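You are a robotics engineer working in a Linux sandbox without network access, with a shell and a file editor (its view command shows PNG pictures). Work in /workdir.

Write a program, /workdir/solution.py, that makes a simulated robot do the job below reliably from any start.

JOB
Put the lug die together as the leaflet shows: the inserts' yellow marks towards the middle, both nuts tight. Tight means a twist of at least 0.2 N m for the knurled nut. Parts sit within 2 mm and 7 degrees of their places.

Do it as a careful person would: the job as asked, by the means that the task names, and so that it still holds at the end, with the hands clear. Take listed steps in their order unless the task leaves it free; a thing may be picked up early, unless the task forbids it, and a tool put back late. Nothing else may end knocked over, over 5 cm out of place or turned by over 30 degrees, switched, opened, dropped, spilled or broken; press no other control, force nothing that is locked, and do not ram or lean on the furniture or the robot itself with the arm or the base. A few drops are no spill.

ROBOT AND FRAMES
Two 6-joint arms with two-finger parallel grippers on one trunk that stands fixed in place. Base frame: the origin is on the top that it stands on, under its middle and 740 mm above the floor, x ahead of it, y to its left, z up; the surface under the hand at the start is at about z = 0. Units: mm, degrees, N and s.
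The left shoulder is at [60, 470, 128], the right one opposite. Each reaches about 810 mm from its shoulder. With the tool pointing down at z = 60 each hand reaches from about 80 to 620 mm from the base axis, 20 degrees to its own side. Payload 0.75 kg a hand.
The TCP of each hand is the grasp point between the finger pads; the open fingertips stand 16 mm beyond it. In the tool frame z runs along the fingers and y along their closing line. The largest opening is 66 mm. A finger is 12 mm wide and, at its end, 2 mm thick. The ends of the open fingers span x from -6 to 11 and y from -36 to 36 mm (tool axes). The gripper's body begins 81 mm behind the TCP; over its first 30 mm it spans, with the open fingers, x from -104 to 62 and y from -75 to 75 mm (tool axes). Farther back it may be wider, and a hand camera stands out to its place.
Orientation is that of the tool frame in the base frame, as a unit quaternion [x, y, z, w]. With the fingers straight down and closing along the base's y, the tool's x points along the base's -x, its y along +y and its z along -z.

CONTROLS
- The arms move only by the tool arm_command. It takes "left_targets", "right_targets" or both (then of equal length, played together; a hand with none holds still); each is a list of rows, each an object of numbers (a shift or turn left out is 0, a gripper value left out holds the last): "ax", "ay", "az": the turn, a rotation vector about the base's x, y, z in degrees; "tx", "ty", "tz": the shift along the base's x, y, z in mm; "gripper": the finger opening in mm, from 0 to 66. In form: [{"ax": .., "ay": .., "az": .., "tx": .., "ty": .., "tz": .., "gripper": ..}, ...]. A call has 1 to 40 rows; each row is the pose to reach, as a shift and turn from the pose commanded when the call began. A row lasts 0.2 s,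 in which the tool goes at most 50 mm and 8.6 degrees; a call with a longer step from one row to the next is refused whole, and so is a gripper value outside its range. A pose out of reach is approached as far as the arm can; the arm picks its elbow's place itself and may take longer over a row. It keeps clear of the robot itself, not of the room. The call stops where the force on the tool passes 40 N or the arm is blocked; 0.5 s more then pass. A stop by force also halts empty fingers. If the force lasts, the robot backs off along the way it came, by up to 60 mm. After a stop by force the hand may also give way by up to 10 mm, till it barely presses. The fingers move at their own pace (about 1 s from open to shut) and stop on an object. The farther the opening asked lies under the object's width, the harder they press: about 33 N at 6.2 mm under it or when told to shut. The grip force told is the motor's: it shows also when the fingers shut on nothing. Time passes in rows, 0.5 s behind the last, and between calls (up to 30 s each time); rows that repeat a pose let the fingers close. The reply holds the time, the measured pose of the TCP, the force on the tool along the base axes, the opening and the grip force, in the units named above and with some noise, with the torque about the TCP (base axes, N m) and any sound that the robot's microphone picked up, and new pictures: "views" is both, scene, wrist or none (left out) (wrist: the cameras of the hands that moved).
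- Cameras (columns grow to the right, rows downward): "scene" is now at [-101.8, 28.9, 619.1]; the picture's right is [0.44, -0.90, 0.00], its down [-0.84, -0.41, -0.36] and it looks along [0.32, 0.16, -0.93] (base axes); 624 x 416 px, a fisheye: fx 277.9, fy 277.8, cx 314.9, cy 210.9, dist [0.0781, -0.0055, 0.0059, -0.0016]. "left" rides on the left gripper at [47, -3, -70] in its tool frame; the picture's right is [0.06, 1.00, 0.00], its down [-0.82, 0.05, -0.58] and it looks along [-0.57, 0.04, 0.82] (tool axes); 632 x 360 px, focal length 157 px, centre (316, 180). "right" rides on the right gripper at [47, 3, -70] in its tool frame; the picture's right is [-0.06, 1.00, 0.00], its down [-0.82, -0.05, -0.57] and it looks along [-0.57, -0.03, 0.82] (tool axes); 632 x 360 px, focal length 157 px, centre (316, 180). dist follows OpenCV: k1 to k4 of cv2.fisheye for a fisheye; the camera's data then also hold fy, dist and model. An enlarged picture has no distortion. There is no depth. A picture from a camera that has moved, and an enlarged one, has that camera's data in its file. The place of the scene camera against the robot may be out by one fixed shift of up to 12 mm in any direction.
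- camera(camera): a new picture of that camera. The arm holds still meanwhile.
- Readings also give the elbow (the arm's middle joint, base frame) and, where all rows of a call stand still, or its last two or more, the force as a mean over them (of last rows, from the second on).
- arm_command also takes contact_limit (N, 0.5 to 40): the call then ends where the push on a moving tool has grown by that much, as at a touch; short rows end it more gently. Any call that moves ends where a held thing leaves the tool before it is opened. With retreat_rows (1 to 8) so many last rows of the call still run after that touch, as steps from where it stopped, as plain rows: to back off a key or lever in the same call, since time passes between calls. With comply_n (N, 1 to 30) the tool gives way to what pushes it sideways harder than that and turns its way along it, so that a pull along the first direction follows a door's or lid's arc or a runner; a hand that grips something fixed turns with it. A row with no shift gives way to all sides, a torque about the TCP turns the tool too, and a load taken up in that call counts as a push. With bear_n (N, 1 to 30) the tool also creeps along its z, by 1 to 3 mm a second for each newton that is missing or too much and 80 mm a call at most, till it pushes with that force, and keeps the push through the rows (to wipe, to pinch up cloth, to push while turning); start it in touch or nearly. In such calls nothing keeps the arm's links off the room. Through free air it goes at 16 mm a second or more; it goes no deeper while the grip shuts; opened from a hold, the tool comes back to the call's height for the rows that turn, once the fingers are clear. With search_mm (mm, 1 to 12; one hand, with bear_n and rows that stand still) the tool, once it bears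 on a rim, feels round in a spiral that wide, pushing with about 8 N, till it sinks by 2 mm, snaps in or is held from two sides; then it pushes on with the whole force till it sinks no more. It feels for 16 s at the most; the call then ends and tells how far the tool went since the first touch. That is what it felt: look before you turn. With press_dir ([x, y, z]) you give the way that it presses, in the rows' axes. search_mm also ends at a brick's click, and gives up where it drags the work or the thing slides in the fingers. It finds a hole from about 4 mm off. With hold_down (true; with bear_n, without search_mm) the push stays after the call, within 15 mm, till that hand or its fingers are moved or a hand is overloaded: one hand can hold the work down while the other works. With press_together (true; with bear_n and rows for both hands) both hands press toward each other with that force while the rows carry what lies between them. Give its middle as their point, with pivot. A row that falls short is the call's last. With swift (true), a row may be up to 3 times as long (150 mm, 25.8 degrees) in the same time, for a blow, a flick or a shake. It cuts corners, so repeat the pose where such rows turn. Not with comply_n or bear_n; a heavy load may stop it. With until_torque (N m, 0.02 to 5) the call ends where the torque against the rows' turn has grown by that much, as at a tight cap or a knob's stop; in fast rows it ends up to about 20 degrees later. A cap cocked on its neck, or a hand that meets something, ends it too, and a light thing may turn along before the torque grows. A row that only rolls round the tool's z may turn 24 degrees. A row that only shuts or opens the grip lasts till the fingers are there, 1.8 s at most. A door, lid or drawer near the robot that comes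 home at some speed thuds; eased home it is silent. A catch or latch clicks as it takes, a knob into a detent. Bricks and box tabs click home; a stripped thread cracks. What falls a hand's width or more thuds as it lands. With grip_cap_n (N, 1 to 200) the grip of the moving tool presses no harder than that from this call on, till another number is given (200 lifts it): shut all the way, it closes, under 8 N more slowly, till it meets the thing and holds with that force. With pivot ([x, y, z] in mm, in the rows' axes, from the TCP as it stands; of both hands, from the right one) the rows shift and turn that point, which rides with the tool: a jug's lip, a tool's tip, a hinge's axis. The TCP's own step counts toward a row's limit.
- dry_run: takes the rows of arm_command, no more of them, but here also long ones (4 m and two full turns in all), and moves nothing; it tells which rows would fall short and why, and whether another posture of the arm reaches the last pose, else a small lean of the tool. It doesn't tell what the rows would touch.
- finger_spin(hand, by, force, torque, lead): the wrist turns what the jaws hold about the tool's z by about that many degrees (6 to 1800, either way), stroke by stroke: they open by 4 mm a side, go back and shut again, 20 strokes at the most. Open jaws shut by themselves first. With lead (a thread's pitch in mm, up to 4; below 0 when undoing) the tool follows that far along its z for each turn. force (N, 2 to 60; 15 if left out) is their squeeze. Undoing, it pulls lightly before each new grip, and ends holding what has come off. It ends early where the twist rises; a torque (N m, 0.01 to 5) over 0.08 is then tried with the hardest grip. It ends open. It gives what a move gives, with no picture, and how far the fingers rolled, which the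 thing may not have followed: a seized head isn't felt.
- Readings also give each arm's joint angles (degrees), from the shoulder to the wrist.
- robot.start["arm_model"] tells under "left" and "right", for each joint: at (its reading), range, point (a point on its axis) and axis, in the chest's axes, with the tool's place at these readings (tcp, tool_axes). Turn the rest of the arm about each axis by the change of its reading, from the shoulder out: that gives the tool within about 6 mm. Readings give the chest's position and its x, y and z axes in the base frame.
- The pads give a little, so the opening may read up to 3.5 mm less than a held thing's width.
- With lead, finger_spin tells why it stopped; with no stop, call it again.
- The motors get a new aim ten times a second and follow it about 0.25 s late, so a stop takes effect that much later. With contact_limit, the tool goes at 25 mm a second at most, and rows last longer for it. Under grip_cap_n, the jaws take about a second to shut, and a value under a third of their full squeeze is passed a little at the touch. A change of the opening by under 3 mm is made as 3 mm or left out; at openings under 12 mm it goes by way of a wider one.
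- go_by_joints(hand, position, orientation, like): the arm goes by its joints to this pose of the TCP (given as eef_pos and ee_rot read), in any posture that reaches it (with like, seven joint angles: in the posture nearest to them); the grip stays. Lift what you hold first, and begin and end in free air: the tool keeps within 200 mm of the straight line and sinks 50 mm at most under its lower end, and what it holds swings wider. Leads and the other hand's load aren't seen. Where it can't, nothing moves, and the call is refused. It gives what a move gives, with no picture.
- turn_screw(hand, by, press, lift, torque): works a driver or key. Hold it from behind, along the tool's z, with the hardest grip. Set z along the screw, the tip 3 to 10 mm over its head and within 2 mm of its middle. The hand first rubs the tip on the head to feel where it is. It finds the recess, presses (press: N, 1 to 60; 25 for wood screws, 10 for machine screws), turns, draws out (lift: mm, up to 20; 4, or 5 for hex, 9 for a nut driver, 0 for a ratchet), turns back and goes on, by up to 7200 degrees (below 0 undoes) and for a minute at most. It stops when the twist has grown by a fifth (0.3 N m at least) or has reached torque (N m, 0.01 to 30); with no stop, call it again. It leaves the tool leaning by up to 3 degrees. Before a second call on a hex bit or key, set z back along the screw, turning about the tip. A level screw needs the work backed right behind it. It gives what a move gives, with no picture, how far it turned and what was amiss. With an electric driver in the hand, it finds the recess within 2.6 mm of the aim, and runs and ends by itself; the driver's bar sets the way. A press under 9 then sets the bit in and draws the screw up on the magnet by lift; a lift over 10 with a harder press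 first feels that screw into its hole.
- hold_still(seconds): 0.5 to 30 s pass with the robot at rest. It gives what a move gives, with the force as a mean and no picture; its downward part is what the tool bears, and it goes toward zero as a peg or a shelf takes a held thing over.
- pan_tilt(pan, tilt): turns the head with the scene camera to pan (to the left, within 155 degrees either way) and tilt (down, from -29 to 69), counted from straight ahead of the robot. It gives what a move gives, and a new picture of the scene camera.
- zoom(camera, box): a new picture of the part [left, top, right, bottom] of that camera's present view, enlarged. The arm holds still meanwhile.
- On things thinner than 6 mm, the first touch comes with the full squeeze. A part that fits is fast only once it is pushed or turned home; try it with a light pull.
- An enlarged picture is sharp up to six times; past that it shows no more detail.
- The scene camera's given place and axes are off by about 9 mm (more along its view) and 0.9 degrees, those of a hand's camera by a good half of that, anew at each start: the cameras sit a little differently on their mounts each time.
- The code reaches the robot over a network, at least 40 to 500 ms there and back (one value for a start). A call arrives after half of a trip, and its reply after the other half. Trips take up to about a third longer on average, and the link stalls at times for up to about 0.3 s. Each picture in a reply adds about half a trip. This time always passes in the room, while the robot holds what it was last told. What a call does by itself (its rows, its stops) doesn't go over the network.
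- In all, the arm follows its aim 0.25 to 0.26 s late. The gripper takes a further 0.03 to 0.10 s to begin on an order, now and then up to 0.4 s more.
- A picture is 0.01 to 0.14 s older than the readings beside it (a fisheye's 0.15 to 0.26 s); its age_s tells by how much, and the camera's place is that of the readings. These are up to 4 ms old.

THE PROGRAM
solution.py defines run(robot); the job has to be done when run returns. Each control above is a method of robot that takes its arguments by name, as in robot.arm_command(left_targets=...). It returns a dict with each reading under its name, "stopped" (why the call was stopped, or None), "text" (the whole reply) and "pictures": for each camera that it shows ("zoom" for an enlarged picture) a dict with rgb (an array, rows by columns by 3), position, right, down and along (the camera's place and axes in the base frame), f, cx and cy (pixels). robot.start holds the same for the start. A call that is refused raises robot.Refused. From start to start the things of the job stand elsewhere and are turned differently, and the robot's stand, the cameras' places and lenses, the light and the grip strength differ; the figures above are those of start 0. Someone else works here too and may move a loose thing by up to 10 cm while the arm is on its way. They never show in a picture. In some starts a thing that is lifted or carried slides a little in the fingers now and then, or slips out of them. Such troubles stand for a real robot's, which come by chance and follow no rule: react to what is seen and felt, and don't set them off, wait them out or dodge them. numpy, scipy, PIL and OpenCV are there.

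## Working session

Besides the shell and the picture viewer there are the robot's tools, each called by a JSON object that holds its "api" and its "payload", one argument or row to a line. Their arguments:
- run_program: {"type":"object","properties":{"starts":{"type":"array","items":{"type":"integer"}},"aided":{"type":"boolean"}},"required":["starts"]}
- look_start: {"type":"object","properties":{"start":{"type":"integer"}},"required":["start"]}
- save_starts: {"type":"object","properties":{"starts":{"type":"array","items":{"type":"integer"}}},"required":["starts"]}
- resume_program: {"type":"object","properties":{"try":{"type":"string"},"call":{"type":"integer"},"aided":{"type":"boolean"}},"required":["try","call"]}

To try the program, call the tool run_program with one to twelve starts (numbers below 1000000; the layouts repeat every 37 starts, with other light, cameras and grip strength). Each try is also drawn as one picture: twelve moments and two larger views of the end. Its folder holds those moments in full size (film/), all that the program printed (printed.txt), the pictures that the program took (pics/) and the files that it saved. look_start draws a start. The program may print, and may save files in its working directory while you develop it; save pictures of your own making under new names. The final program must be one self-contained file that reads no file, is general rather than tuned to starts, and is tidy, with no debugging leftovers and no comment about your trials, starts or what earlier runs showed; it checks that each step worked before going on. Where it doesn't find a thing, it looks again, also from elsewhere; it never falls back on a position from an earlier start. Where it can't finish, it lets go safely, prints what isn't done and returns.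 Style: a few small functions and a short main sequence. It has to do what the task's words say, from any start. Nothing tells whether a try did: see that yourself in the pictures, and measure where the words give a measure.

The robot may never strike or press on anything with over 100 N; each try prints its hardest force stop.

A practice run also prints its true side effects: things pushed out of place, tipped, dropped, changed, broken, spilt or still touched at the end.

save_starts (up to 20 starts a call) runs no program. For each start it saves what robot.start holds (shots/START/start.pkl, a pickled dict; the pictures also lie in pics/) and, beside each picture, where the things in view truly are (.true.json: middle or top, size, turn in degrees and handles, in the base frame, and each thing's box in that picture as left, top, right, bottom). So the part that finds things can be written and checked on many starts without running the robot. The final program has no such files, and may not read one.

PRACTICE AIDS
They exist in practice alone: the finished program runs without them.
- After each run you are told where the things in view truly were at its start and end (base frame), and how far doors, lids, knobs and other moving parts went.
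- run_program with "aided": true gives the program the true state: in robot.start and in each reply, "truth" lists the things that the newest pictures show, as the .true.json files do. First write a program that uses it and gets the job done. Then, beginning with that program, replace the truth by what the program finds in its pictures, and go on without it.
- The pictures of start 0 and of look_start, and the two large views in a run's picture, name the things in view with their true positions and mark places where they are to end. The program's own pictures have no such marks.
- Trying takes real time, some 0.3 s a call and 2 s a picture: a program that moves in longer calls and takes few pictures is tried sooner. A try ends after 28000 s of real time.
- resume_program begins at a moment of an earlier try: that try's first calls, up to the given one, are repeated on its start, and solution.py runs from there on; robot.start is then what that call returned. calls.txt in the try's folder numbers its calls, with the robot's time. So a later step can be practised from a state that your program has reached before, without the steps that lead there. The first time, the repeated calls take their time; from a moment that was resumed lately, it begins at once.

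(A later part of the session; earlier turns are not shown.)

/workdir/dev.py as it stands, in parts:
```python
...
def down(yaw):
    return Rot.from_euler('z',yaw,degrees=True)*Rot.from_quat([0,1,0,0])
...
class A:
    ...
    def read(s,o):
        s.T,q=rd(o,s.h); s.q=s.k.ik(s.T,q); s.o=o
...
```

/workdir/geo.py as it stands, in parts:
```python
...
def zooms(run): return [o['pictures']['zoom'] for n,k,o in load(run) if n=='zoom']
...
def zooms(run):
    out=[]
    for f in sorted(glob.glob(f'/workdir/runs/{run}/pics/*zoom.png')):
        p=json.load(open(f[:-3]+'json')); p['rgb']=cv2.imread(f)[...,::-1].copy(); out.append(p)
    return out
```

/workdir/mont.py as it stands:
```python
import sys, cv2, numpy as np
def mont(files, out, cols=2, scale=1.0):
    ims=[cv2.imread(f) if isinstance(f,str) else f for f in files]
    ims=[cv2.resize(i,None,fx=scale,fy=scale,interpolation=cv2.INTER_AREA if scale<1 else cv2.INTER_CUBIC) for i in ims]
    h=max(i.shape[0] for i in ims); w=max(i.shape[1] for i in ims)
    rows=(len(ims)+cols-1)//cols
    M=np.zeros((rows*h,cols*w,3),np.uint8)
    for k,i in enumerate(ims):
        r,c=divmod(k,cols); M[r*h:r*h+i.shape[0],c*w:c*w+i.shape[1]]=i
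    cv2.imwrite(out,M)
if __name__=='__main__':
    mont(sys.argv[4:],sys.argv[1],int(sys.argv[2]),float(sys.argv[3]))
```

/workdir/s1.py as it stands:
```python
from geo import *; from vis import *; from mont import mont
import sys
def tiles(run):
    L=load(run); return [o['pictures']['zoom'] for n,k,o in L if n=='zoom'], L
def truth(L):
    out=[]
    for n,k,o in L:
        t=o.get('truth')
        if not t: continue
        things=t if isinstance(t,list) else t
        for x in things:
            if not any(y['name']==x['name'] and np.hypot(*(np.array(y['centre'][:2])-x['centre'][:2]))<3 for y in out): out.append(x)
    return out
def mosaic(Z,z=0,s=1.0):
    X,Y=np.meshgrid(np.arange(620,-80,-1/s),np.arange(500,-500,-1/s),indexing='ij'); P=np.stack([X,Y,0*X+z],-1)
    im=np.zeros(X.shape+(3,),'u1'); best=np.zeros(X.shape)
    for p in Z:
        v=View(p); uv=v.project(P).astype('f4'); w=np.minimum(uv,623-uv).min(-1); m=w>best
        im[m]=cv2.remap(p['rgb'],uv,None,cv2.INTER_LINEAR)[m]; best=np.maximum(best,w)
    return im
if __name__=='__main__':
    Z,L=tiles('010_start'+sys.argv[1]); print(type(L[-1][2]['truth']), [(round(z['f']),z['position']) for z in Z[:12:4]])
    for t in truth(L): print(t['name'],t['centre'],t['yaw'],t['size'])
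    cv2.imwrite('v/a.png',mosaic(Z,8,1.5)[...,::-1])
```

View /workdir/v/a.png

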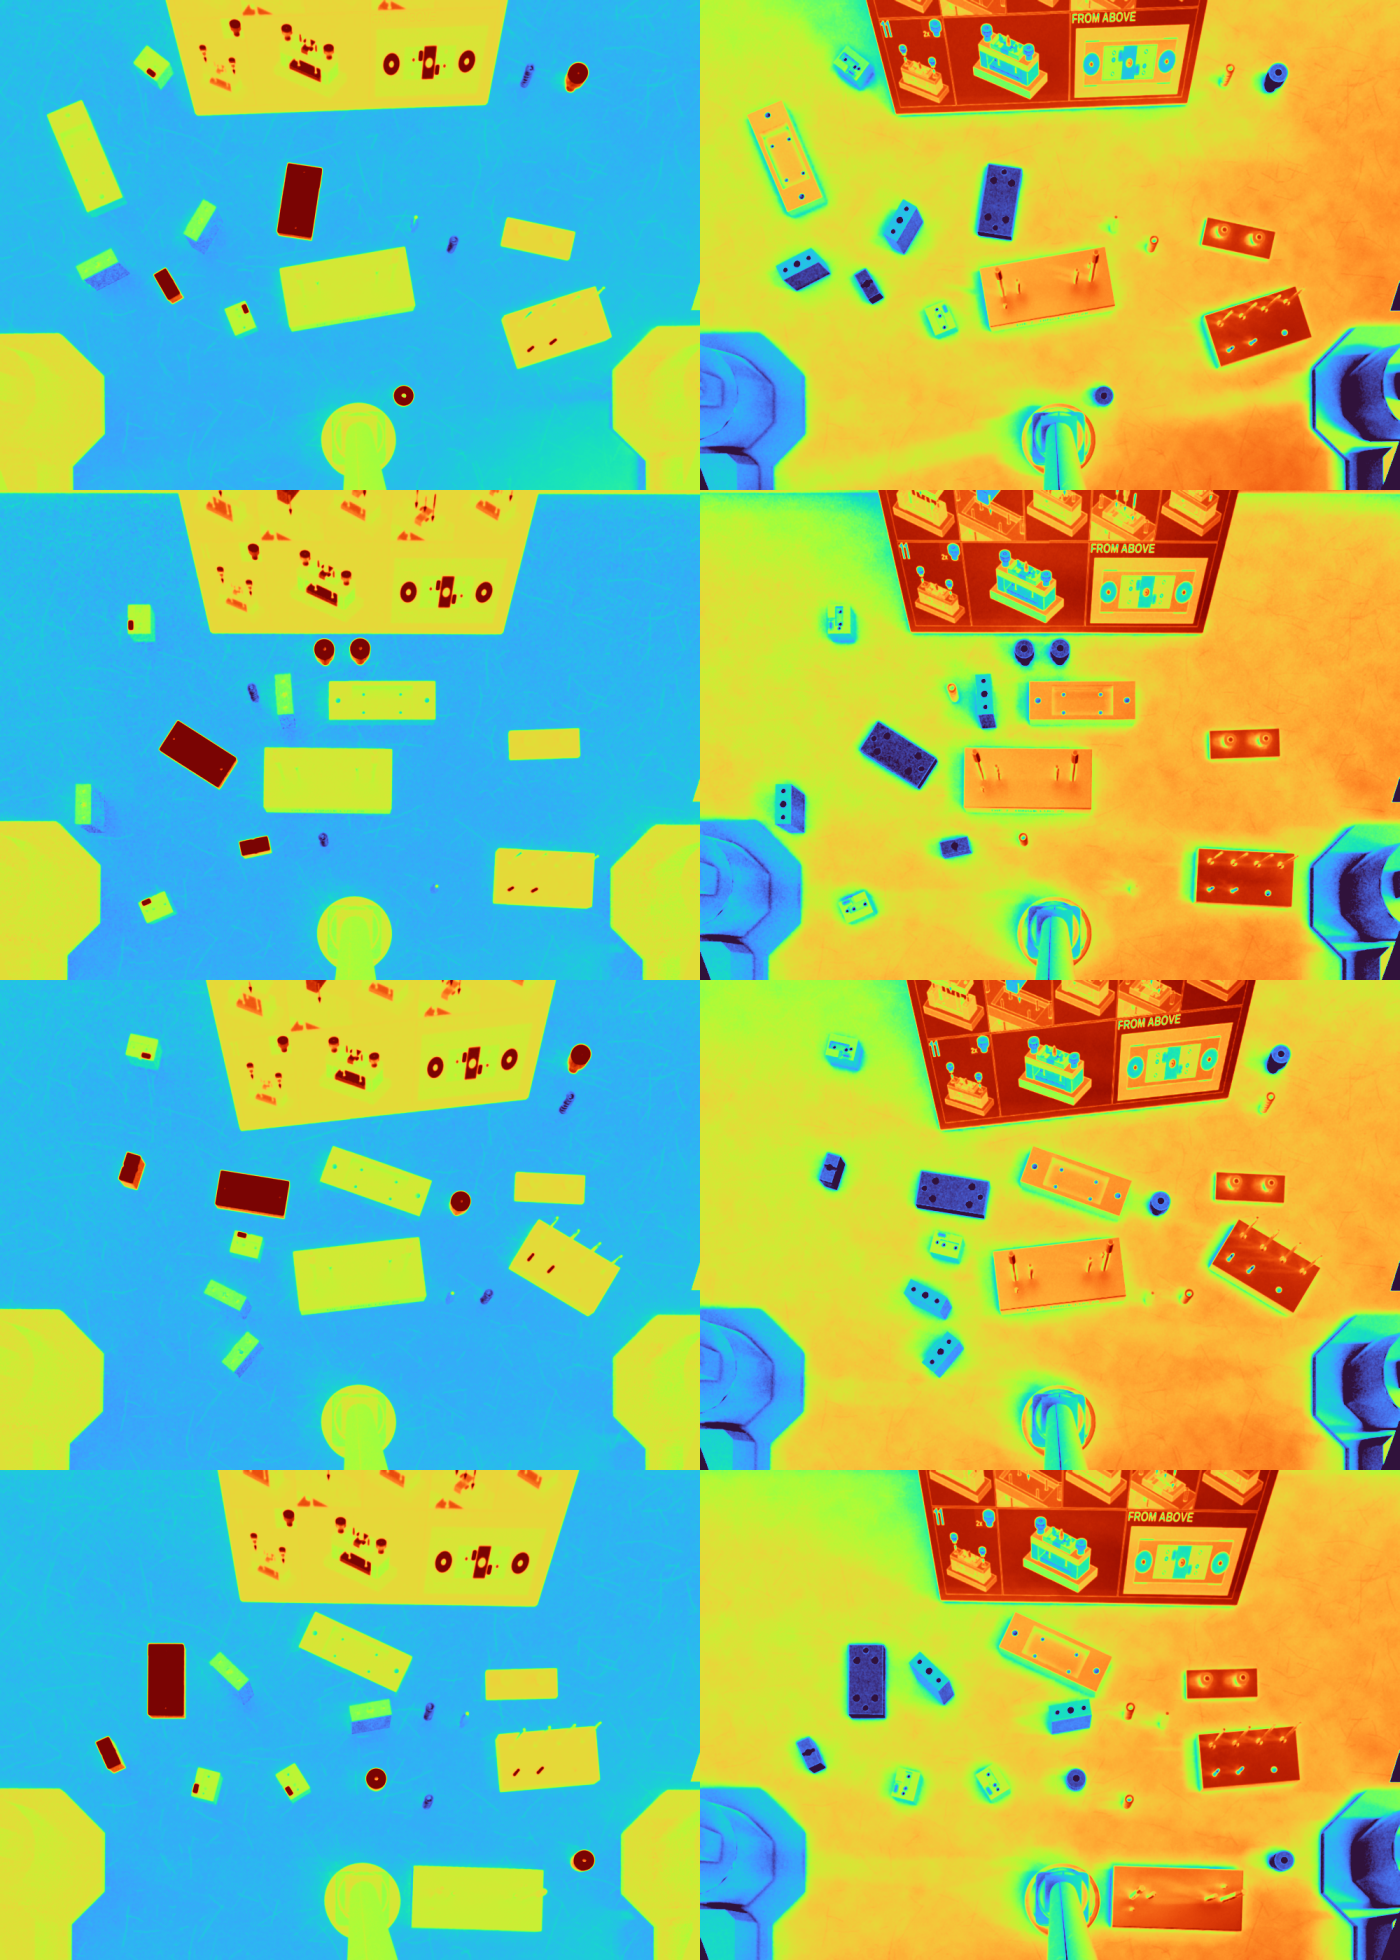

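```bash
cd /workdir && cat > t4.py <<'E'
from geo import *; from mont import mont
Z=zooms('004_start0'); print(len(Z))
mont([(255*(Z[i]['rgb'][...,::-1]/255.)**.7).astype('u1') for i in (14,18,19,20)],'v/a.png',2)
E
python3 t4.py; sed -n 1,60p runs/004_start0/solution.py
```

```text
34
import sys, os
sys.path.insert(0,'/workdir')
from dev import *
def visit(r,h,c,yaw,rad,z,back=15):
    c=np.array(c,float); f=np.array([np.cos(np.radians(yaw)),np.sin(np.radians(yaw)),0])
    p=c+f*back; p[2]=150; move(r,h,p,down(yaw)); p[2]=z
    go(r,h,p,down(yaw)); o=zoom_at(r,h,c,rad); p[2]=150; move(r,h,p,down(yaw))
def run(robot):
    r=Rec(robot); h='right'
    for yaw in (16,61,106,151,-30,-74):
        for z,b in ((115,-10),(135,40)):
            f=np.array([np.cos(np.radians(yaw)),np.sin(np.radians(yaw)),0])
            go(r,h,np.array([222,-64,z])+b*f,down(yaw)); zoom_at(r,h,[222,-64,40],85)
    visit(r,h,[402,-91,14],22,55,60,20)
    visit(r,h,[402,-91,14],112,70,70,20)
    visit(r,h,[360,-304,14],15,35,50,-10)
    visit(r,h,[256,-240,25],0,45,85,-15)
    visit(r,h,[256,-240,25],90,55,85,15)
    visit(r,h,[217,-222,20],45,30,85,15)
    visit(r,h,[65,-290,15],90,20,60,-20)
    visit(r,h,[100,-193,12],90,20,50,-10)
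    move(r,h,[277,-347,250],down(0))
    h='left'
    visit(r,h,[404,178,11],-40,20,50,-30)
    visit(r,h,[396,303,25],27,35,65,10)
    visit(r,h,[290,274,14],-6,28,45,20)
    visit(r,h,[290,274,14],-96,28,45,10)
    visit(r,h,[270,154,10],-25,55,50,20)
    visit(r,h,[270,154,10],-115,40,50,20)
    visit(r,h,[26,202,14],-97,28,45,20)
    for yaw in (-74,-30,-120):
        go(r,h,np.array([210,-20,120]),down(yaw)); zoom_at(r,h,[222,-64,40],85)
    move(r,h,[300,300,250],down(0))
    for box in ([395,60,455,120],[445,95,505,155],[440,60,500,120],[385,25,445,85]):
        r.zoom(camera='scene',box=box)
    r.save()
```

View /workdir/v/a.png

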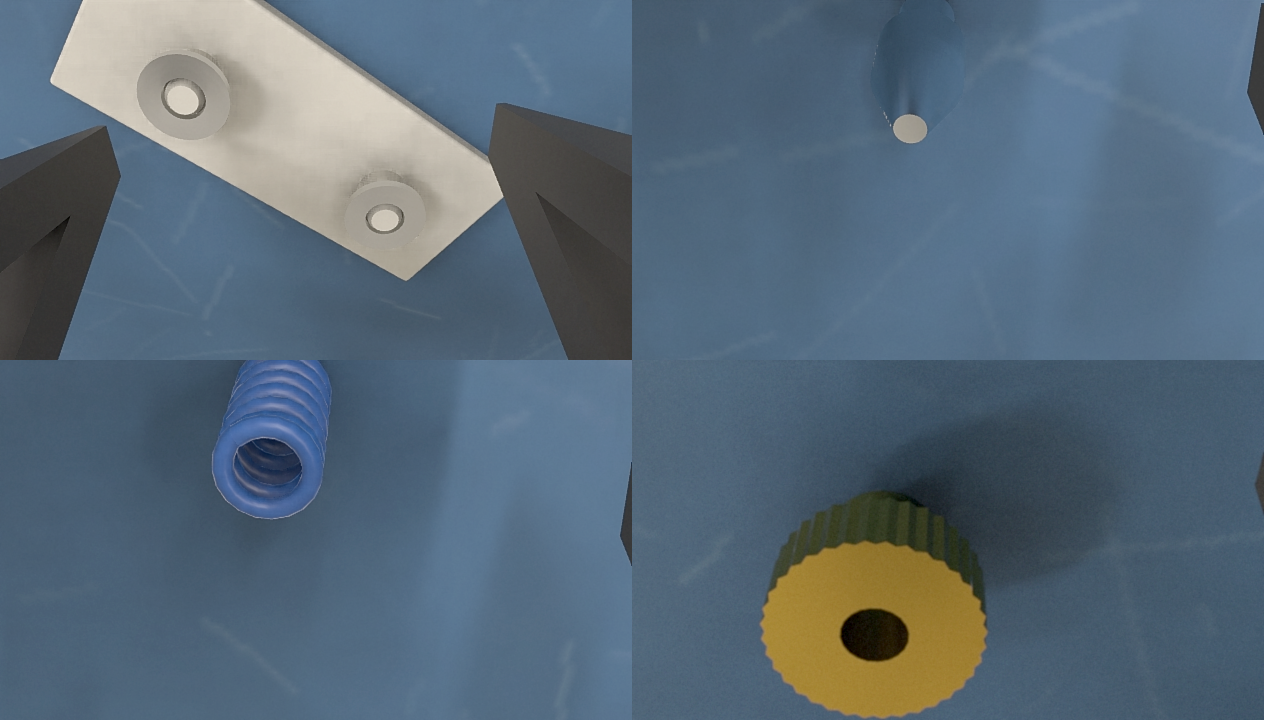

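```bash
mkdir -p /workdir/src && cd /workdir/src && cat > a_geometry.py <<'E'
"""Puts the lug die together in the leaflet's order.

The head camera maps the table, each arm is calibrated by looking at a large part, and every
pick and placement is aimed by fitting edge models of the parts to the hand camera's pictures.
Units are mm and degrees; a pose is a 4 x 4 matrix, and a part's frame lies in its underside.
"""
from dataclasses import dataclass
from itertools import product

import cv2
import numpy as np
from numpy.linalg import inv, norm
from scipy.optimize import least_squares
from scipy.spatial.transform import Rotation


class Trouble(Exception):
    """A step did not go as intended."""


# ---------------------------------------------------------------- poses

def frame(position=(0, 0, 0), turn=(0, 0, 0)):
    pose = np.eye(4)
    pose[:3, :3] = cv2.Rodrigues(np.radians(np.array(turn, float)))[0]
    pose[:3, 3] = position
    return pose


def at(x=0, y=0, z=0, yaw=0):
    return frame((x, y, z), (0, 0, yaw))


def twist(six):
    return frame(six[:3], six[3:])


def untwist(pose):
    return np.r_[pose[:3, 3], np.degrees(cv2.Rodrigues(pose[:3, :3].copy())[0].ravel())]


def apply(pose, points):
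    return np.asarray(points, float) @ pose[:3, :3].T + pose[:3, 3]


def between(start, end):
    """Shift and turn from one pose to another, in the outer frame's axes."""
    return np.r_[end[:3, 3] - start[:3, 3], untwist(end @ inv(start))[3:]]


def shifted(pose, six):
    out = frame(turn=six[3:]) @ pose
    out[:3, 3] = pose[:3, 3] + six[:3]
    return out


def raised(pose, height):
    return at(z=height) @ pose


def level(pose, z=0):
    return at(pose[0, 3], pose[1, 3], z, np.degrees(np.arctan2(pose[1, 0], pose[0, 0])))


DOWN = frame(turn=(0, 180, 0))


# ---------------------------------------------------------------- shapes

def line(a, b, step=2.0):
    """Edge samples as rows of point and direction."""
    a, b = np.array(a, float), np.array(b, float)
    n = max(2, round(norm(b - a) / step))
    return np.c_[a + np.outer((np.arange(n) + .5) / n, b - a), np.tile((b - a) / norm(b - a), (n, 1))]


def ring(x, y, z, r):
    a = np.linspace(0, 2 * np.pi, int(16 + 2 * r), endpoint=False)
    return np.c_[x + r * np.cos(a), y + r * np.sin(a), z + 0 * a, -np.sin(a), np.cos(a), 0 * a]


def corners(z, length, width, x=0, y=0):
    return [(x + i * length / 2, y + j * width / 2, z) for i, j in ((1, 1), (-1, 1), (-1, -1), (1, -1))]


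def loop(points, step=2.0):
    return np.vstack([line(points[i - 1], point, step) for i, point in enumerate(points)])


def cuboid(length, width, height):
    low, high = corners(0, length, width), corners(height, length, width)
    return np.vstack([loop(low, 4), loop(high), *map(line, low, high)])


def block(x0, x1, y0, y1, z0, z1):
    """A convex solid: planes whose rows times (x, y, z, 1) are all negative inside."""
    return np.c_[np.r_[np.eye(3), -np.eye(3)], [-x1, -y1, -z1, x0, y0, z0]]


def slab(length, width, height):
    return block(-length / 2, length / 2, -width / 2, width / 2, 0, height)


class Shape:
    """Edges, convex solids, and upright rods given as (x, y, z0, z1, r0, r1)."""

    def __init__(self, edges=(), solids=(), rods=()):
        self.edges = np.vstack([np.zeros((0, 6)), *edges])
        self.solids, self.rods = list(solids), list(rods)

    def __add__(self, other):
        return Shape([self.edges, other.edges], self.solids + other.solids, self.rods + other.rods)

    def moved(self, pose):
        edges = np.c_[apply(pose, self.edges[:, :3]), self.edges[:, 3:] @ pose[:3, :3].T]
        rods = [(*apply(pose, (x, y, z0)), apply(pose, (x, y, z1))[2], r0, r1)
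                for x, y, z0, z1, r0, r1 in self.rods]
        return Shape([edges], [planes @ inv(pose) for planes in self.solids], rods)

    def points(self):
        """Points all over the edges and rods."""
        rings = [ring(x, y, z0 + t * (z1 - z0), r0 + t * (r1 - r0))[::2] for x, y, z0, z1, r0, r1 in self.rods
                 for t in np.linspace(0, 1, int((z1 - z0) / 8) + 2)]
        return np.vstack([self.edges, *rings])[:, :3]

    def outline(self, eye):
        """The edges, and the rods' flanks as seen from the eye."""
        out = [self.edges]
        for x, y, z0, z1, r0, r1 in self.rods:
            cos = (r0 + (r1 - r0) * (eye[2] - z0) / (z1 - z0)) / (np.hypot(eye[0] - x, eye[1] - y) + 1e-6)
            for side in (1, -1) if abs(cos) < .97 else ():
                a = np.arctan2(eye[1] - y, eye[0] - x) + side * np.arccos(cos)
                out.append(line((x + r0 * np.cos(a), y + r0 * np.sin(a), z0),
                                (x + r1 * np.cos(a), y + r1 * np.sin(a), z1), 1.5))
        return np.vstack(out)

    def hides(self, points, eye, slack=.2):
        rays = eye - points + 1e-7
        hidden = np.zeros(len(points), bool)
        for planes in self.solids:
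            rate = rays @ planes[:, :3].T
            t = -(points @ planes[:, :3].T + planes[:, 3] + slack) / rate
            hidden |= np.where(rate < 0, t, 0).max(1) < np.where(rate > 0, t, 1).min(1)
        for x, y, z0, z1, r0, r1 in self.rods:
            a, b = (z0 + slack - points[:, 2]) / rays[:, 2], (z1 - slack - points[:, 2]) / rays[:, 2]
            first, last = np.maximum(np.minimum(a, b), 0), np.minimum(np.maximum(a, b), 1)
            off = points[:, :2] - (x, y)
            t = np.clip(-(off * rays[:, :2]).sum(1) / (rays[:, :2] ** 2).sum(1), first, last)
            radius = r0 + (r1 - r0) * (points[:, 2] + t * rays[:, 2] - z0) / (z1 - z0) - slack
            hidden |= (first < last) & (norm(off + t[:, None] * rays[:, :2], axis=1) < radius)
        return hidden

    def distance(self, points):
        """About how near the points come to the solids; negative inside."""
        return min((points @ planes[:, :3].T + planes[:, 3]).max(1).min(initial=99) for planes in self.solids)


def plate(length, width, height, *edges, rods=()):
    return Shape([cuboid(length, width, height), *edges], [slab(length, width, height)], rods)


def turned(*steps, rings=()):
    """A round part from (z0, z1, r0, r1) sections and (z, r) rims."""
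    return Shape([ring(0, 0, z, r) for z, r in rings], rods=[(0, 0, *step) for step in steps])


TIP, PAD = 15.5, 3.0  # the fingertips' z and the pads' middle x, in the tool frame


def fingers(gap, margin=0.0):
    solids = []
    for s in (1, -1):
        planes = np.array([(0, -s, 0, gap / 2), (0, s, .43, -gap / 2 - 1.5 - .43 * TIP), (0, s, 0, -gap / 2 - 25),
                           (1, 0, .2, -8.5 - .2 * TIP), (-1, 0, .36, -2.5 - .36 * TIP), (0, 0, 1, -TIP), (0, 0, -1, -85)])
        solids.append(planes / norm(planes[:, :3], axis=1, keepdims=True) - (0, 0, 0, margin))
    return Shape(solids=solids)


PALM = Shape(solids=[block(-36, 34, -60, 60, -85, -48), block(-28, 28, -75, 75, -112, -80),
                     block(28, 62, -14, 14, -100, -66), block(-104, -28, -32, 32, -150, -103),
                     block(-36, 36, -36, 36, -240, -110)])


E
cat > b_parts.py <<'E'
# ---------------------------------------------------------------- the parts

BOTH = (1, -1)
PIN_PLACES = [(26.5 * i, 13 * j) for i, j in product(BOTH, BOTH)]
BASE_TOP, POCKET = 17.0, 6.5
GREY, DARK, BRASS, BLUE = (.33, 1.1), (.2, .75), (1.3, 9), (-9, -.18)
ROUND, HALF_TURN, ONE_WAY = range(0, 360, 15), (0, 180), (0,)


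@dataclass
class Kind:
    shape: Shape
    turns: tuple          # turns about z that leave it the same
    face: tuple = None    # length, width and height of the face by which it is found on the mat
    tone: tuple = None    # that face's range of log red/blue, counted from the mat's
    count: int = 1
    width: float = 0      # between the fingers
    tips: float = 0       # height of the fingertips over its underside when held


def base_shape():
    uprights = [(s * x, s * y, top, r, tip) for s in BOTH for x, y, top, r, tip in
                ((63, 0, 86, 3.95, 3.1), (40.5, 0, 51, 2.9, 2.2), (63, 18, 25.5, 2.4, 1.45))]
    return plate(180, 85, BASE_TOP, *[ring(x, y, top, tip) for x, y, top, _, tip in uprights],
                 rods=[(x, y, BASE_TOP, top - 1.2, r, r) for x, y, top, r, _ in uprights])


def holder_shape():
    edges = [cuboid(150, 54, 14), loop(corners(14, 86, 43)), *[ring(63 * s, 0, 14, 4.4) for s in BOTH],
             *[ring(x, y, POCKET, 2.7) for x, y in PIN_PLACES]]
    return Shape(edges, [slab(150, 54, POCKET), block(43, 75, -27, 27, 0, 14), block(-75, -43, -27, 27, 0, 14),
                         block(-75, 75, 21.5, 27, 0, 14), block(-75, 75, -27, -21.5, 0, 14)])


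def insert_shape():
    edges = [cuboid(32, 41, 16), ring(0, 13, 16, 2.6), ring(0, -13, 13, 2.6), ring(0, 4.4, 13, 2.85),
             loop(corners(16, 12, 29.6, 0, -3.8)), loop(corners(16, 6.2, 12.4, 11.8, 9.3), 1)]
    return Shape(edges, [slab(32, 41, 13), block(6, 16, -20.5, 20.5, 0, 16), block(-16, -6, -20.5, 20.5, 0, 16)])


KINDS = {
    'die base': Kind(base_shape(), HALF_TURN, (180, 85, BASE_TOP), GREY),
    'pin stand': Kind(plate(135, 75, 14, *[ring(-49.5 + 33 * i, 20, 14, 4.6) for i in range(4)],
                            *[ring(-49.5 + 33 * i, -20, 14, 2.9) for i in range(2)], ring(35, -20, 14, 4.5)),
                      ONE_WAY, (135, 75, 14), GREY),
    'holder plate': Kind(holder_shape(), HALF_TURN, (150, 54, 14), GREY, 1, 54, 2),
    'ejector plate': Kind(plate(100, 50, 10, *[ring(40.5 * s, 0, 10, 3.3) for s in BOTH],
                                *[ring(x, y, 10, 4.4) for x, y in PIN_PLACES]),
                          HALF_TURN, (100, 50, 10), BRASS, 1, 50, 1.5),
    'washer rest': Kind(plate(100, 40, 4, rods=[(25 * s, 0, 4, 14, 5, 5) for s in BOTH]),
                        HALF_TURN, (100, 40, 4), GREY),
    'insert': Kind(insert_shape(), ONE_WAY, (32, 41, 16), (.33, 9), 2, 41, 9),
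    'rail': Kind(plate(22, 56, 34, ring(0, 0, 34, 4.4), *[ring(0, 18 * s, 34, 2.9) for s in BOTH]),
                 HALF_TURN, (22, 56, 34), DARK, 2, 56, 16),
    'runner block': Kind(plate(20, 41, 16, ring(0, 0, 16, 4.4)), HALF_TURN, (20, 41, 16), BRASS, 1, 41, 9),
    'nut': Kind(turned((0, 10, 8, 8), (10, 22, 13, 13), rings=[(22, 13), (22, 4), (10, 13)]),
                ROUND, (26, 26, 22), BRASS, 2, 26, 12),
    'spring': Kind(turned((1, 22, 5.9, 5.9), rings=[(22, 6), (22, 3.6), (1, 6)]), ROUND, (12, 12, 20), BLUE, 2, 12, 13),
    'sprue cone': Kind(turned(rings=[(30, 2)]), ROUND, (4, 4, 30), (.3, 1.1), 1, 12, 11),
    'ejector pin': Kind(turned((0, 3, 4, 4), (3, 50, 2, 2), rings=[(3, 4), (0, 4), (51, 1.35)]), ROUND, width=4, tips=24),
    'core pin': Kind(turned((1, 23, 2.5, 2.5), rings=[(24, 1.9), (.8, 2.5)]), ROUND, width=5, tips=17),
    'washer': Kind(turned((0, 2, 8.5, 8.5), rings=[(2, 8.5), (2, 4.3)]), ROUND, width=17, tips=-1.5),
}
STOCK = {
    'pin stand': [('ejector pin', at(-49.5 + 33 * i, 20, 6)) for i in range(4)]
    + [('core pin', at(-49.5 + 33 * i, -20, 5)) for i in range(2)],
    'washer rest': [('washer', at(25 * s, 0, 14)) for s in BOTH],
}
LEAFLET = Shape([line((.51 * z, -210, z), (.51 * z, 210, z), 8) for z in range(0, 266, 12)])
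POLE_FOOT = Shape([ring(0, 0, 8, 52)])
ROBOT_BODY = POLE_FOOT + Shape([ring(0, 0, 45, 50), *[ring(-.19 * z, 0, z, 32) for z in range(50, 400, 12)]])
ARM_FOOT = Shape([ring(0, 0, 20, 112), ring(0, 0, 0, 112), *[ring(0, 0, z, 80) for z in range(30, 190, 15)]])


class Thing:
    """A part on the mat, or in a host, in whose frame its place is then given."""

    def __init__(self, name, place, host=None):
        self.name, self.kind, self.place, self.host = name, KINDS[name], place, host
        self.guests = [Thing(guest, pose, self) for guest, pose in STOCK.get(name, ())]

    @property
    def pose(self):
        return self.host.pose @ self.place if self.host else self.place

    @property
    def shape(self):
        return sum((guest.kind.shape.moved(guest.place) for guest in self.guests), self.kind.shape)


E
cat > c_vision.py <<'E'
# ---------------------------------------------------------------- fitting shapes to pictures

def camera_pose(picture):
    pose = frame(picture['position'])
    u, _, v = np.linalg.svd(np.c_[picture['right'], picture['down'], picture['along']])
    pose[:3, :3] = u @ v
    return pose


class View:
    """A pinhole picture, its camera's pose, and the (shape, pose) pairs that may block the sight."""

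    def __init__(self, picture, pose, blockers=()):
        self.rgb, self.f, self.pose, self.blockers = picture['rgb'], picture['f'], pose, list(blockers)
        self.centre = np.array([picture['cx'], picture['cy']]) - .5
        self.gradients = {}

    def project(self, points):
        local = apply(inv(self.pose), points)
        return local[..., :2] / np.maximum(local[..., 2:], 1e-3) * self.f + self.centre

    def ray(self, pixel):
        ray = self.pose[:3, :3] @ np.r_[(pixel - self.centre) / self.f, 1]
        return ray / norm(ray)

    def ground(self, pixel, z):
        ray = self.ray(pixel)
        return self.pose[:3, 3] + ray * (z - self.pose[2, 3]) / ray[2]

    def contrast(self, pixels, normals, blur):
        """Edge strength across each normal, at a row of pixels for each."""
        if blur not in self.gradients:
            image = cv2.GaussianBlur(np.log(self.rgb.astype('f4') + 30), (0, 0), blur)
            self.gradients[blur] = [cv2.Sobel(image, cv2.CV_32F, *d, scale=5 * blur) for d in ((1, 0), (0, 1))]
        gx, gy = (cv2.remap(g, pixels.astype('f4'), None, cv2.INTER_LINEAR) for g in self.gradients[blur])
        nx, ny = normals.T.astype('f4')[..., None, None]
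        return np.maximum(norm(gx * nx + gy * ny, axis=2) - .7 * norm(gx * ny - gy * nx, axis=2), 0)

    def visible(self, shape, pose):
        """The shape's edge points that show, with their pixels and the edges' normals there."""
        eye = self.pose[:3, 3]
        edges = shape.outline(apply(inv(pose), eye))
        pixels = self.project(apply(pose, edges[:, :3]))
        keep = ((pixels > 3) & (pixels < np.array(self.rgb.shape[1::-1]) - 4)).all(1)
        for other, place in [(shape, pose), *self.blockers]:
            keep[keep] = ~other.hides(apply(inv(place) @ pose, edges[keep, :3]), apply(inv(place), eye))
        edges, pixels = edges[keep], pixels[keep]
        along = self.project(apply(pose, edges[:, :3] + .1 * edges[:, 3:])) - pixels
        return edges[:, :3], pixels, along[:, ::-1] * (1, -1) / (norm(along, axis=1, keepdims=True) + 1e-9)

    def nearest_edges(self, pixels, normals, reach):
        """For each pixel, the offset along its normal to an edge of the picture, and a weight."""
        t = np.linspace(-reach, reach, 2 * int(min(reach * 1.5, 20)) + 1)
        g = self.contrast(pixels[:, None] + t[:, None] * normals[:, None], normals, 1.0 if reach < 7 else 1.5)
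        peak = (g[:, 1:-1] >= g[:, :-2]) & (g[:, 1:-1] > g[:, 2:])
        k = np.argmax(peak * g[:, 1:-1] / (g[:, 1:-1] + 2.5) * np.exp(-1.5 * (t[1:-1] / reach) ** 2), 1)
        i = np.arange(len(k))
        a, b, c = g[i, k], g[i, k + 1], g[i, k + 2]
        offset = t[k + 1] + (t[1] - t[0]) * np.clip((a - c) / np.minimum(2 * (a - 2 * b + c), -1e-6), -.5, .5)
        return offset, peak[i, k] * np.clip((b - .4) / 2, 0, 1)

    def sweep(self, shape, pose, reach, yaws=(0,)):
        """Slides the shape over the picture by up to reach mm; gives the pose that meets most edges."""
        eye = self.pose[:3, 3]
        span = reach * self.f / apply(inv(self.pose), pose[:3, 3])[2]
        blur = max(1.5, round(span / 16))
        slides = np.array(list(product(np.arange(-span, span + .1, blur), repeat=2)))
        slides = slides[norm(slides, axis=1) <= span]
        best, found = -1, pose
        for yaw in yaws:
            _, pixels, normals = self.visible(shape, pose @ at(yaw=yaw))
            if len(pixels) < 5:
                continue
            thin = slice(None, None, max(1, len(pixels) // 150))
            g = self.contrast(pixels[thin, None] + slides, normals[thin], blur)
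            score = (g / (g + 2.5)).mean(0) * (1 - .15 * (norm(slides, axis=1) / span) ** 2)
            if score.max() > best:
                middle = pixels.mean(0)
                swing = np.degrees(np.cross(self.ray(middle), self.ray(middle + slides[score.argmax()])))
                best, found = score.max(), frame(eye, swing) @ frame(-eye) @ pose @ at(yaw=yaw)
        return found

    def fit(self, shape, prior, sigma, reach=0, yaws=(0,)):
        """The shape's pose near a prior (sigma: its doubt in the shape's axes), and the share of edges met."""
        pose = self.sweep(shape, prior, reach, yaws) if reach else prior
        belief = np.diag(1 / np.square(sigma))
        for span in (12, 8, 6, 4, 3, 3):
            points, pixels, normals = self.visible(shape, pose)
            if len(points) < 5:
                return prior, 0.0
            offset, weight = self.nearest_edges(pixels, normals, span)
            slope = np.stack([((self.project(apply(pose @ twist(d * .01), points)) - pixels) * normals).sum(1) * 100
                              for d in np.eye(6)], 1)
            pull, step = belief @ untwist(inv(pose) @ prior), np.zeros(6)
            for scale in (span / 2, span / 3, span / 4, span / 4):
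                w = weight / (1 + ((offset - slope @ step) / max(scale, .8)) ** 2) / max(2.5, span / 2) ** 2
                step = np.linalg.solve(slope.T @ (slope * w[:, None]) + belief, slope.T @ (w * offset) + pull)
            pose = pose @ twist(step)
        return pose, np.mean(weight * (np.abs(offset - slope @ step) < 1.5))


# ---------------------------------------------------------------- mapping the table with the head camera

MAP_SCALE, MAP_FAR, MAP_NEAR, MAP_SIDE = 1.5, 660, -120, 500
ON_MAT = (20, 20, .05, .02, .02, 10)


def fisheye_pixel(picture, point):
    local = apply(inv(camera_pose(picture)), point)
    angle = np.arctan2(norm(local[:2]), local[2])
    angle *= 1 + sum(k * angle ** (2 * i + 2) for i, k in enumerate(picture['dist']))
    return np.array([picture['cx'], picture['cy']]) + picture['f'] * angle * local[:2] / norm(local[:2])


def photograph_table(robot):
    """Enlarged pictures of the head camera, joined into one that looks straight down."""
    whole = robot.pan_tilt(pan=0, tilt=64)['pictures']['scene']
    tiles = []
    for x, y in product((20, 230, 480), (-340, -110, 110, 350)):
        u, v = fisheye_pixel(whole, (x, y, 0)).astype(int).tolist()
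        tiles.append(robot.zoom(camera='scene', box=[u - 53, v - 53, u + 53, v + 53])['pictures']['zoom'])
    return join_tiles(tiles)


def join_tiles(tiles):
    x, y, z = tiles[0]['position']
    rgb = np.zeros((int((MAP_FAR - MAP_NEAR) * MAP_SCALE), int(2 * MAP_SIDE * MAP_SCALE), 3), 'u1')
    view = View(dict(rgb=rgb, f=z * MAP_SCALE, cx=(MAP_SIDE - y) * MAP_SCALE, cy=(MAP_FAR - x) * MAP_SCALE),
                at(x, y, z, 90) @ DOWN)
    square = corners(0, 300, 300, 250)
    for tile in tiles:
        source = View(tile, camera_pose(tile))
        warp = cv2.getPerspectiveTransform(source.project(square).astype('f4'), view.project(square).astype('f4'))
        cv2.warpPerspective(tile['rgb'], warp, rgb.shape[1::-1], rgb, cv2.INTER_LINEAR, cv2.BORDER_TRANSPARENT)
    return view


def warmth_of(view):
    """Log of red over blue, counted from the mat's."""
    logs = np.log(cv2.GaussianBlur(view.rgb.astype('f4'), (0, 0), 1) + 8)
    warmth = logs[..., 0] - logs[..., 2]
    return warmth - np.median(warmth[::8, ::8])


def blank(warmth, view, shape, pose, margin=2):
    hull = cv2.convexHull(view.project(apply(pose, shape.points())).astype('i4'))
    cv2.fillConvexPoly(warmth, hull, 0)
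    cv2.polylines(warmth, [hull], True, 0, int(2 * margin * MAP_SCALE))


def find_leaflet(view, warmth):
    """The pose of the leaflet's foot: the near side of the one patch that is wider than any part."""
    wide = cv2.morphologyEx((warmth > .3).astype('u1'), cv2.MORPH_OPEN, np.ones((160, 160), 'u1'))
    wide[view.project((200, 0, 0))[1].astype(int):] = 0
    hull = cv2.approxPolyDP(cv2.convexHull(cv2.findNonZero(wide)), 8, True)[:, 0] if wide.any() else []
    points = [view.ground(pixel, 0) for pixel in hull]
    sides = [sorted((points[i - 1], b), key=lambda p: p[1]) for i, b in enumerate(points) if norm(points[i - 1] - b) > 300]
    if not sides:
        raise Trouble('the leaflet is not in sight')
    a, b = min(sides, key=lambda side: side[0][0] + side[1][0])
    return at(*(a + b) / 2, np.degrees(np.arctan2(a[0] - b[0], b[1] - a[1])))


def likely_places(view, warmth, kind):
    """Poses, best first, at which a patch of the kind's size and colour shows."""
    length, width, z = kind.face
    shrink = int(np.clip(width / 8, 1, 4))
    scale = view.f / (view.pose[2, 3] - z) / shrink
    patch = cv2.resize(((warmth > kind.tone[0]) & (warmth < kind.tone[1])).astype('f4'), None,
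                       fx=1 / shrink, fy=1 / shrink, interpolation=cv2.INTER_AREA)
    half = int((np.hypot(length, width) / 2 + 6) * scale)
    v, u = np.mgrid[-half:half + 1, -half:half + 1] / scale
    yaws = [0] if kind.turns is ROUND else range(0, 180, 6)
    scores = []
    for a in np.radians(yaws):
        out = np.hypot(u, v) - width / 2 if kind.turns is ROUND else np.maximum(
            np.abs(v * np.cos(a) + u * np.sin(a)) - length / 2, np.abs(u * np.cos(a) - v * np.sin(a)) - width / 2)
        inside, around = out < 0, (out > 1.5) & (out < 6)
        scores.append(cv2.filter2D(patch, -1, (inside / inside.sum() - around / around.sum()).astype('f4')))
    best, which = np.max(scores, 0), np.argmax(scores, 0)
    for _ in range(kind.count + 2):
        _, score, _, (u, v) = cv2.minMaxLoc(best)
        if score < .4:
            return
        yield at(*view.ground((np.array([u, v]) + .5) * shrink - .5, z)[:2], 0, yaws[which[v, u]]), score
        cv2.circle(best, (u, v), int(max(width, 14) * scale), 0, -1)


def find_parts(view, warmth, name, count):
    """Up to count parts of this kind; what is found is blanked out of the warmth picture."""
    kind, found = KINDS[name], []
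    shape = Thing(name, np.eye(4)).shape
    for guess, score in likely_places(view, warmth, kind):
        pose, met = max((view.fit(kind.shape, guess @ at(yaw=flip), ON_MAT, 5, (0,) if kind.turns is ROUND else (-3, 0, 3))
                         for flip in ((0, 180) if kind.turns is ONE_WAY else (0,))), key=lambda fit: fit[1])
        found.append((score + met, level(pose), score, met))
    found = sorted(found, key=lambda entry: -entry[0])
    DEBUG.append((name, [(round(f[2], 2), round(f[3], 2)) for f in found]))
    poses = [entry[1] for entry in found[:count] if entry[0] > 1.1]
    for pose in poses:
        blank(warmth, view, shape, pose)
    return [Thing(name, pose) for pose in poses]


def head_camera_error(view, things):
    """The correction that puts the large parts flat on the mat and the pole's foot at the origin."""
    large = [thing for thing in things if thing.kind.face[0] >= 100]
    spots = np.array([view.fit(thing.kind.shape, thing.pose, (20, 20, 20, 1, 1, 5))[0][:3, 3] for thing in large])
    rows = np.r_[np.c_[spots[:, :2], np.ones(len(spots))], np.diag([80, 80, .1])]
    slope_x, slope_y, height = np.linalg.lstsq(rows, np.r_[spots[:, 2], 0, 0, 0], rcond=None)[0]
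    flatten = frame((0, 0, -height), np.degrees([-slope_y, slope_x, 0]))
    foot, met = view.fit(POLE_FOOT, inv(flatten), ON_MAT, 30)
    DEBUG.append(('foot', met, untwist(flatten @ foot), rows @ (slope_x, slope_y, height) - np.r_[spots[:, 2], 0, 0, 0]))
    return frame(-apply(flatten, foot[:3, 3]) * (1, 1, 0) * (met > .4)) @ flatten


E
cd /workdir && cat > s4.py <<'E'
import sys,time,pickle
DEBUG=[]
for f in ('a_geometry','b_parts','c_vision'): exec(open(f'/workdir/src/{f}.py').read())
from s1 import tiles, truth
from mont import mont
np.set_printoptions(precision=1,suppress=True,linewidth=200)
def draw(view,items,scale=1):
    im=cv2.resize(view.rgb[...,::-1].copy(),None,fx=scale,fy=scale,interpolation=cv2.INTER_CUBIC)
    for k,(shape,T) in enumerate(items):
        for p in view.visible(shape,T)[1]: cv2.circle(im,tuple(np.round((p+.5)*scale-.5).astype(int).tolist()),max(0,scale-1),[(0,0,255),(0,255,0),(255,0,255),(0,255,255)][k%4],-1)
    return im
def scan(view):
    w=warmth_of(view); leaf=find_leaflet(view,w); blank(w,view,LEAFLET,leaf,6); blank(w,view,ROBOT_BODY,np.eye(4),4)
    for s in BOTH: blank(w,view,ARM_FOOT,at(60,470*s),4)
    return leaf,[t for n,k in KINDS.items() if k.face for t in find_parts(view,w,n,k.count)]
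if __name__=='__main__':
  for s in sys.argv[1:]:
    Z,L=tiles('010_start'+s); t0=time.time(); view=join_tiles(Z); DEBUG.clear()
    leaf,th=scan(view); corr=head_camera_error(view,th); print(s,DEBUG[-1],untwist(corr)); view.pose=corr@view.pose; DEBUG.clear(); leaf,th=scan(view)
    print(' ',round(time.time()-t0,1),len(th),untwist(leaf),' '.join(f'{n[:5]}{[(float(a),float(b)) for a,b in v]}'.replace(' ','') for n,v in DEBUG))
    tr=truth(L); E=[]
    for t in th:
        for u in [t]+t.guests:
            c=[x for x in tr if x['name'].endswith(u.name) and np.hypot(*(np.array(x['centre'][:2])-u.pose[:2,3]))<14]
            if c: E.append(np.r_[u.pose[:2,3]-c[0]['centre'][:2]])
    print('  matched',len(E),'of',len(tr),'mean',np.mean(E,0),'max',np.abs(E).max(0))
    cv2.imwrite('v/a.png',draw(view,[(t.shape,t.pose) for t in th]+[(LEAFLET,leaf),(POLE_FOOT,np.eye(4))])[250:1100,150:1400])
E
python3 s4.py 3
```

```text
3 ('foot', np.float32(0.56726444), array([-5.6,  2. ,  0. , -0. , -0. , -0. ]), array([ 0.3, -0.1, -0.6, -0.1,  0.5, -0.1,  1.4, -1. ])) [ 5.6 -2.  10.1 -1.  -0.1  0. ]
  3.9 15 [384.   -8.1   0.    0.    0.   -0.3] dieb[(0.84,0.9100000262260437),(0.71,0.1899999976158142),(0.57,0.1599999964237213)] pins[(0.79,0.8899999856948853),(0.56,0.25),(0.63,0.17000000178813934)] holde[(0.93,0.8799999952316284),(0.51,0.28999999165534973),(0.51,0.15000000596046448)] eject[(0.95,1.0)] washe[(0.93,0.7799999713897705),(0.64,0.15000000596046448),(0.5,0.1599999964237213)] inser[(0.96,0.8799999952316284),(0.95,0.8799999952316284),(0.71,0.25999999046325684),(0.71,0.25)] rail[(0.93,0.9300000071525574),(0.91,0.9200000166893005),(0.87,0.6100000143051147),(0.64,0.49000000953674316)] runne[(0.92,0.9300000071525574),(0.57,0.38999998569488525),(0.59,0.33000001311302185)] nut[(0.97,0.8999999761581421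),(0.95,0.9200000166893005)] sprin[(0.78,0.9700000286102295),(0.79,0.9100000262260437),(0.79,0.3799999952316284)] sprue[(1.0,1.0),(0.71,0.3100000023841858),(0.77,0.0)]
  matched 18 of 18 mean [-6.8 -3.6] max [9.5 5.7]
```

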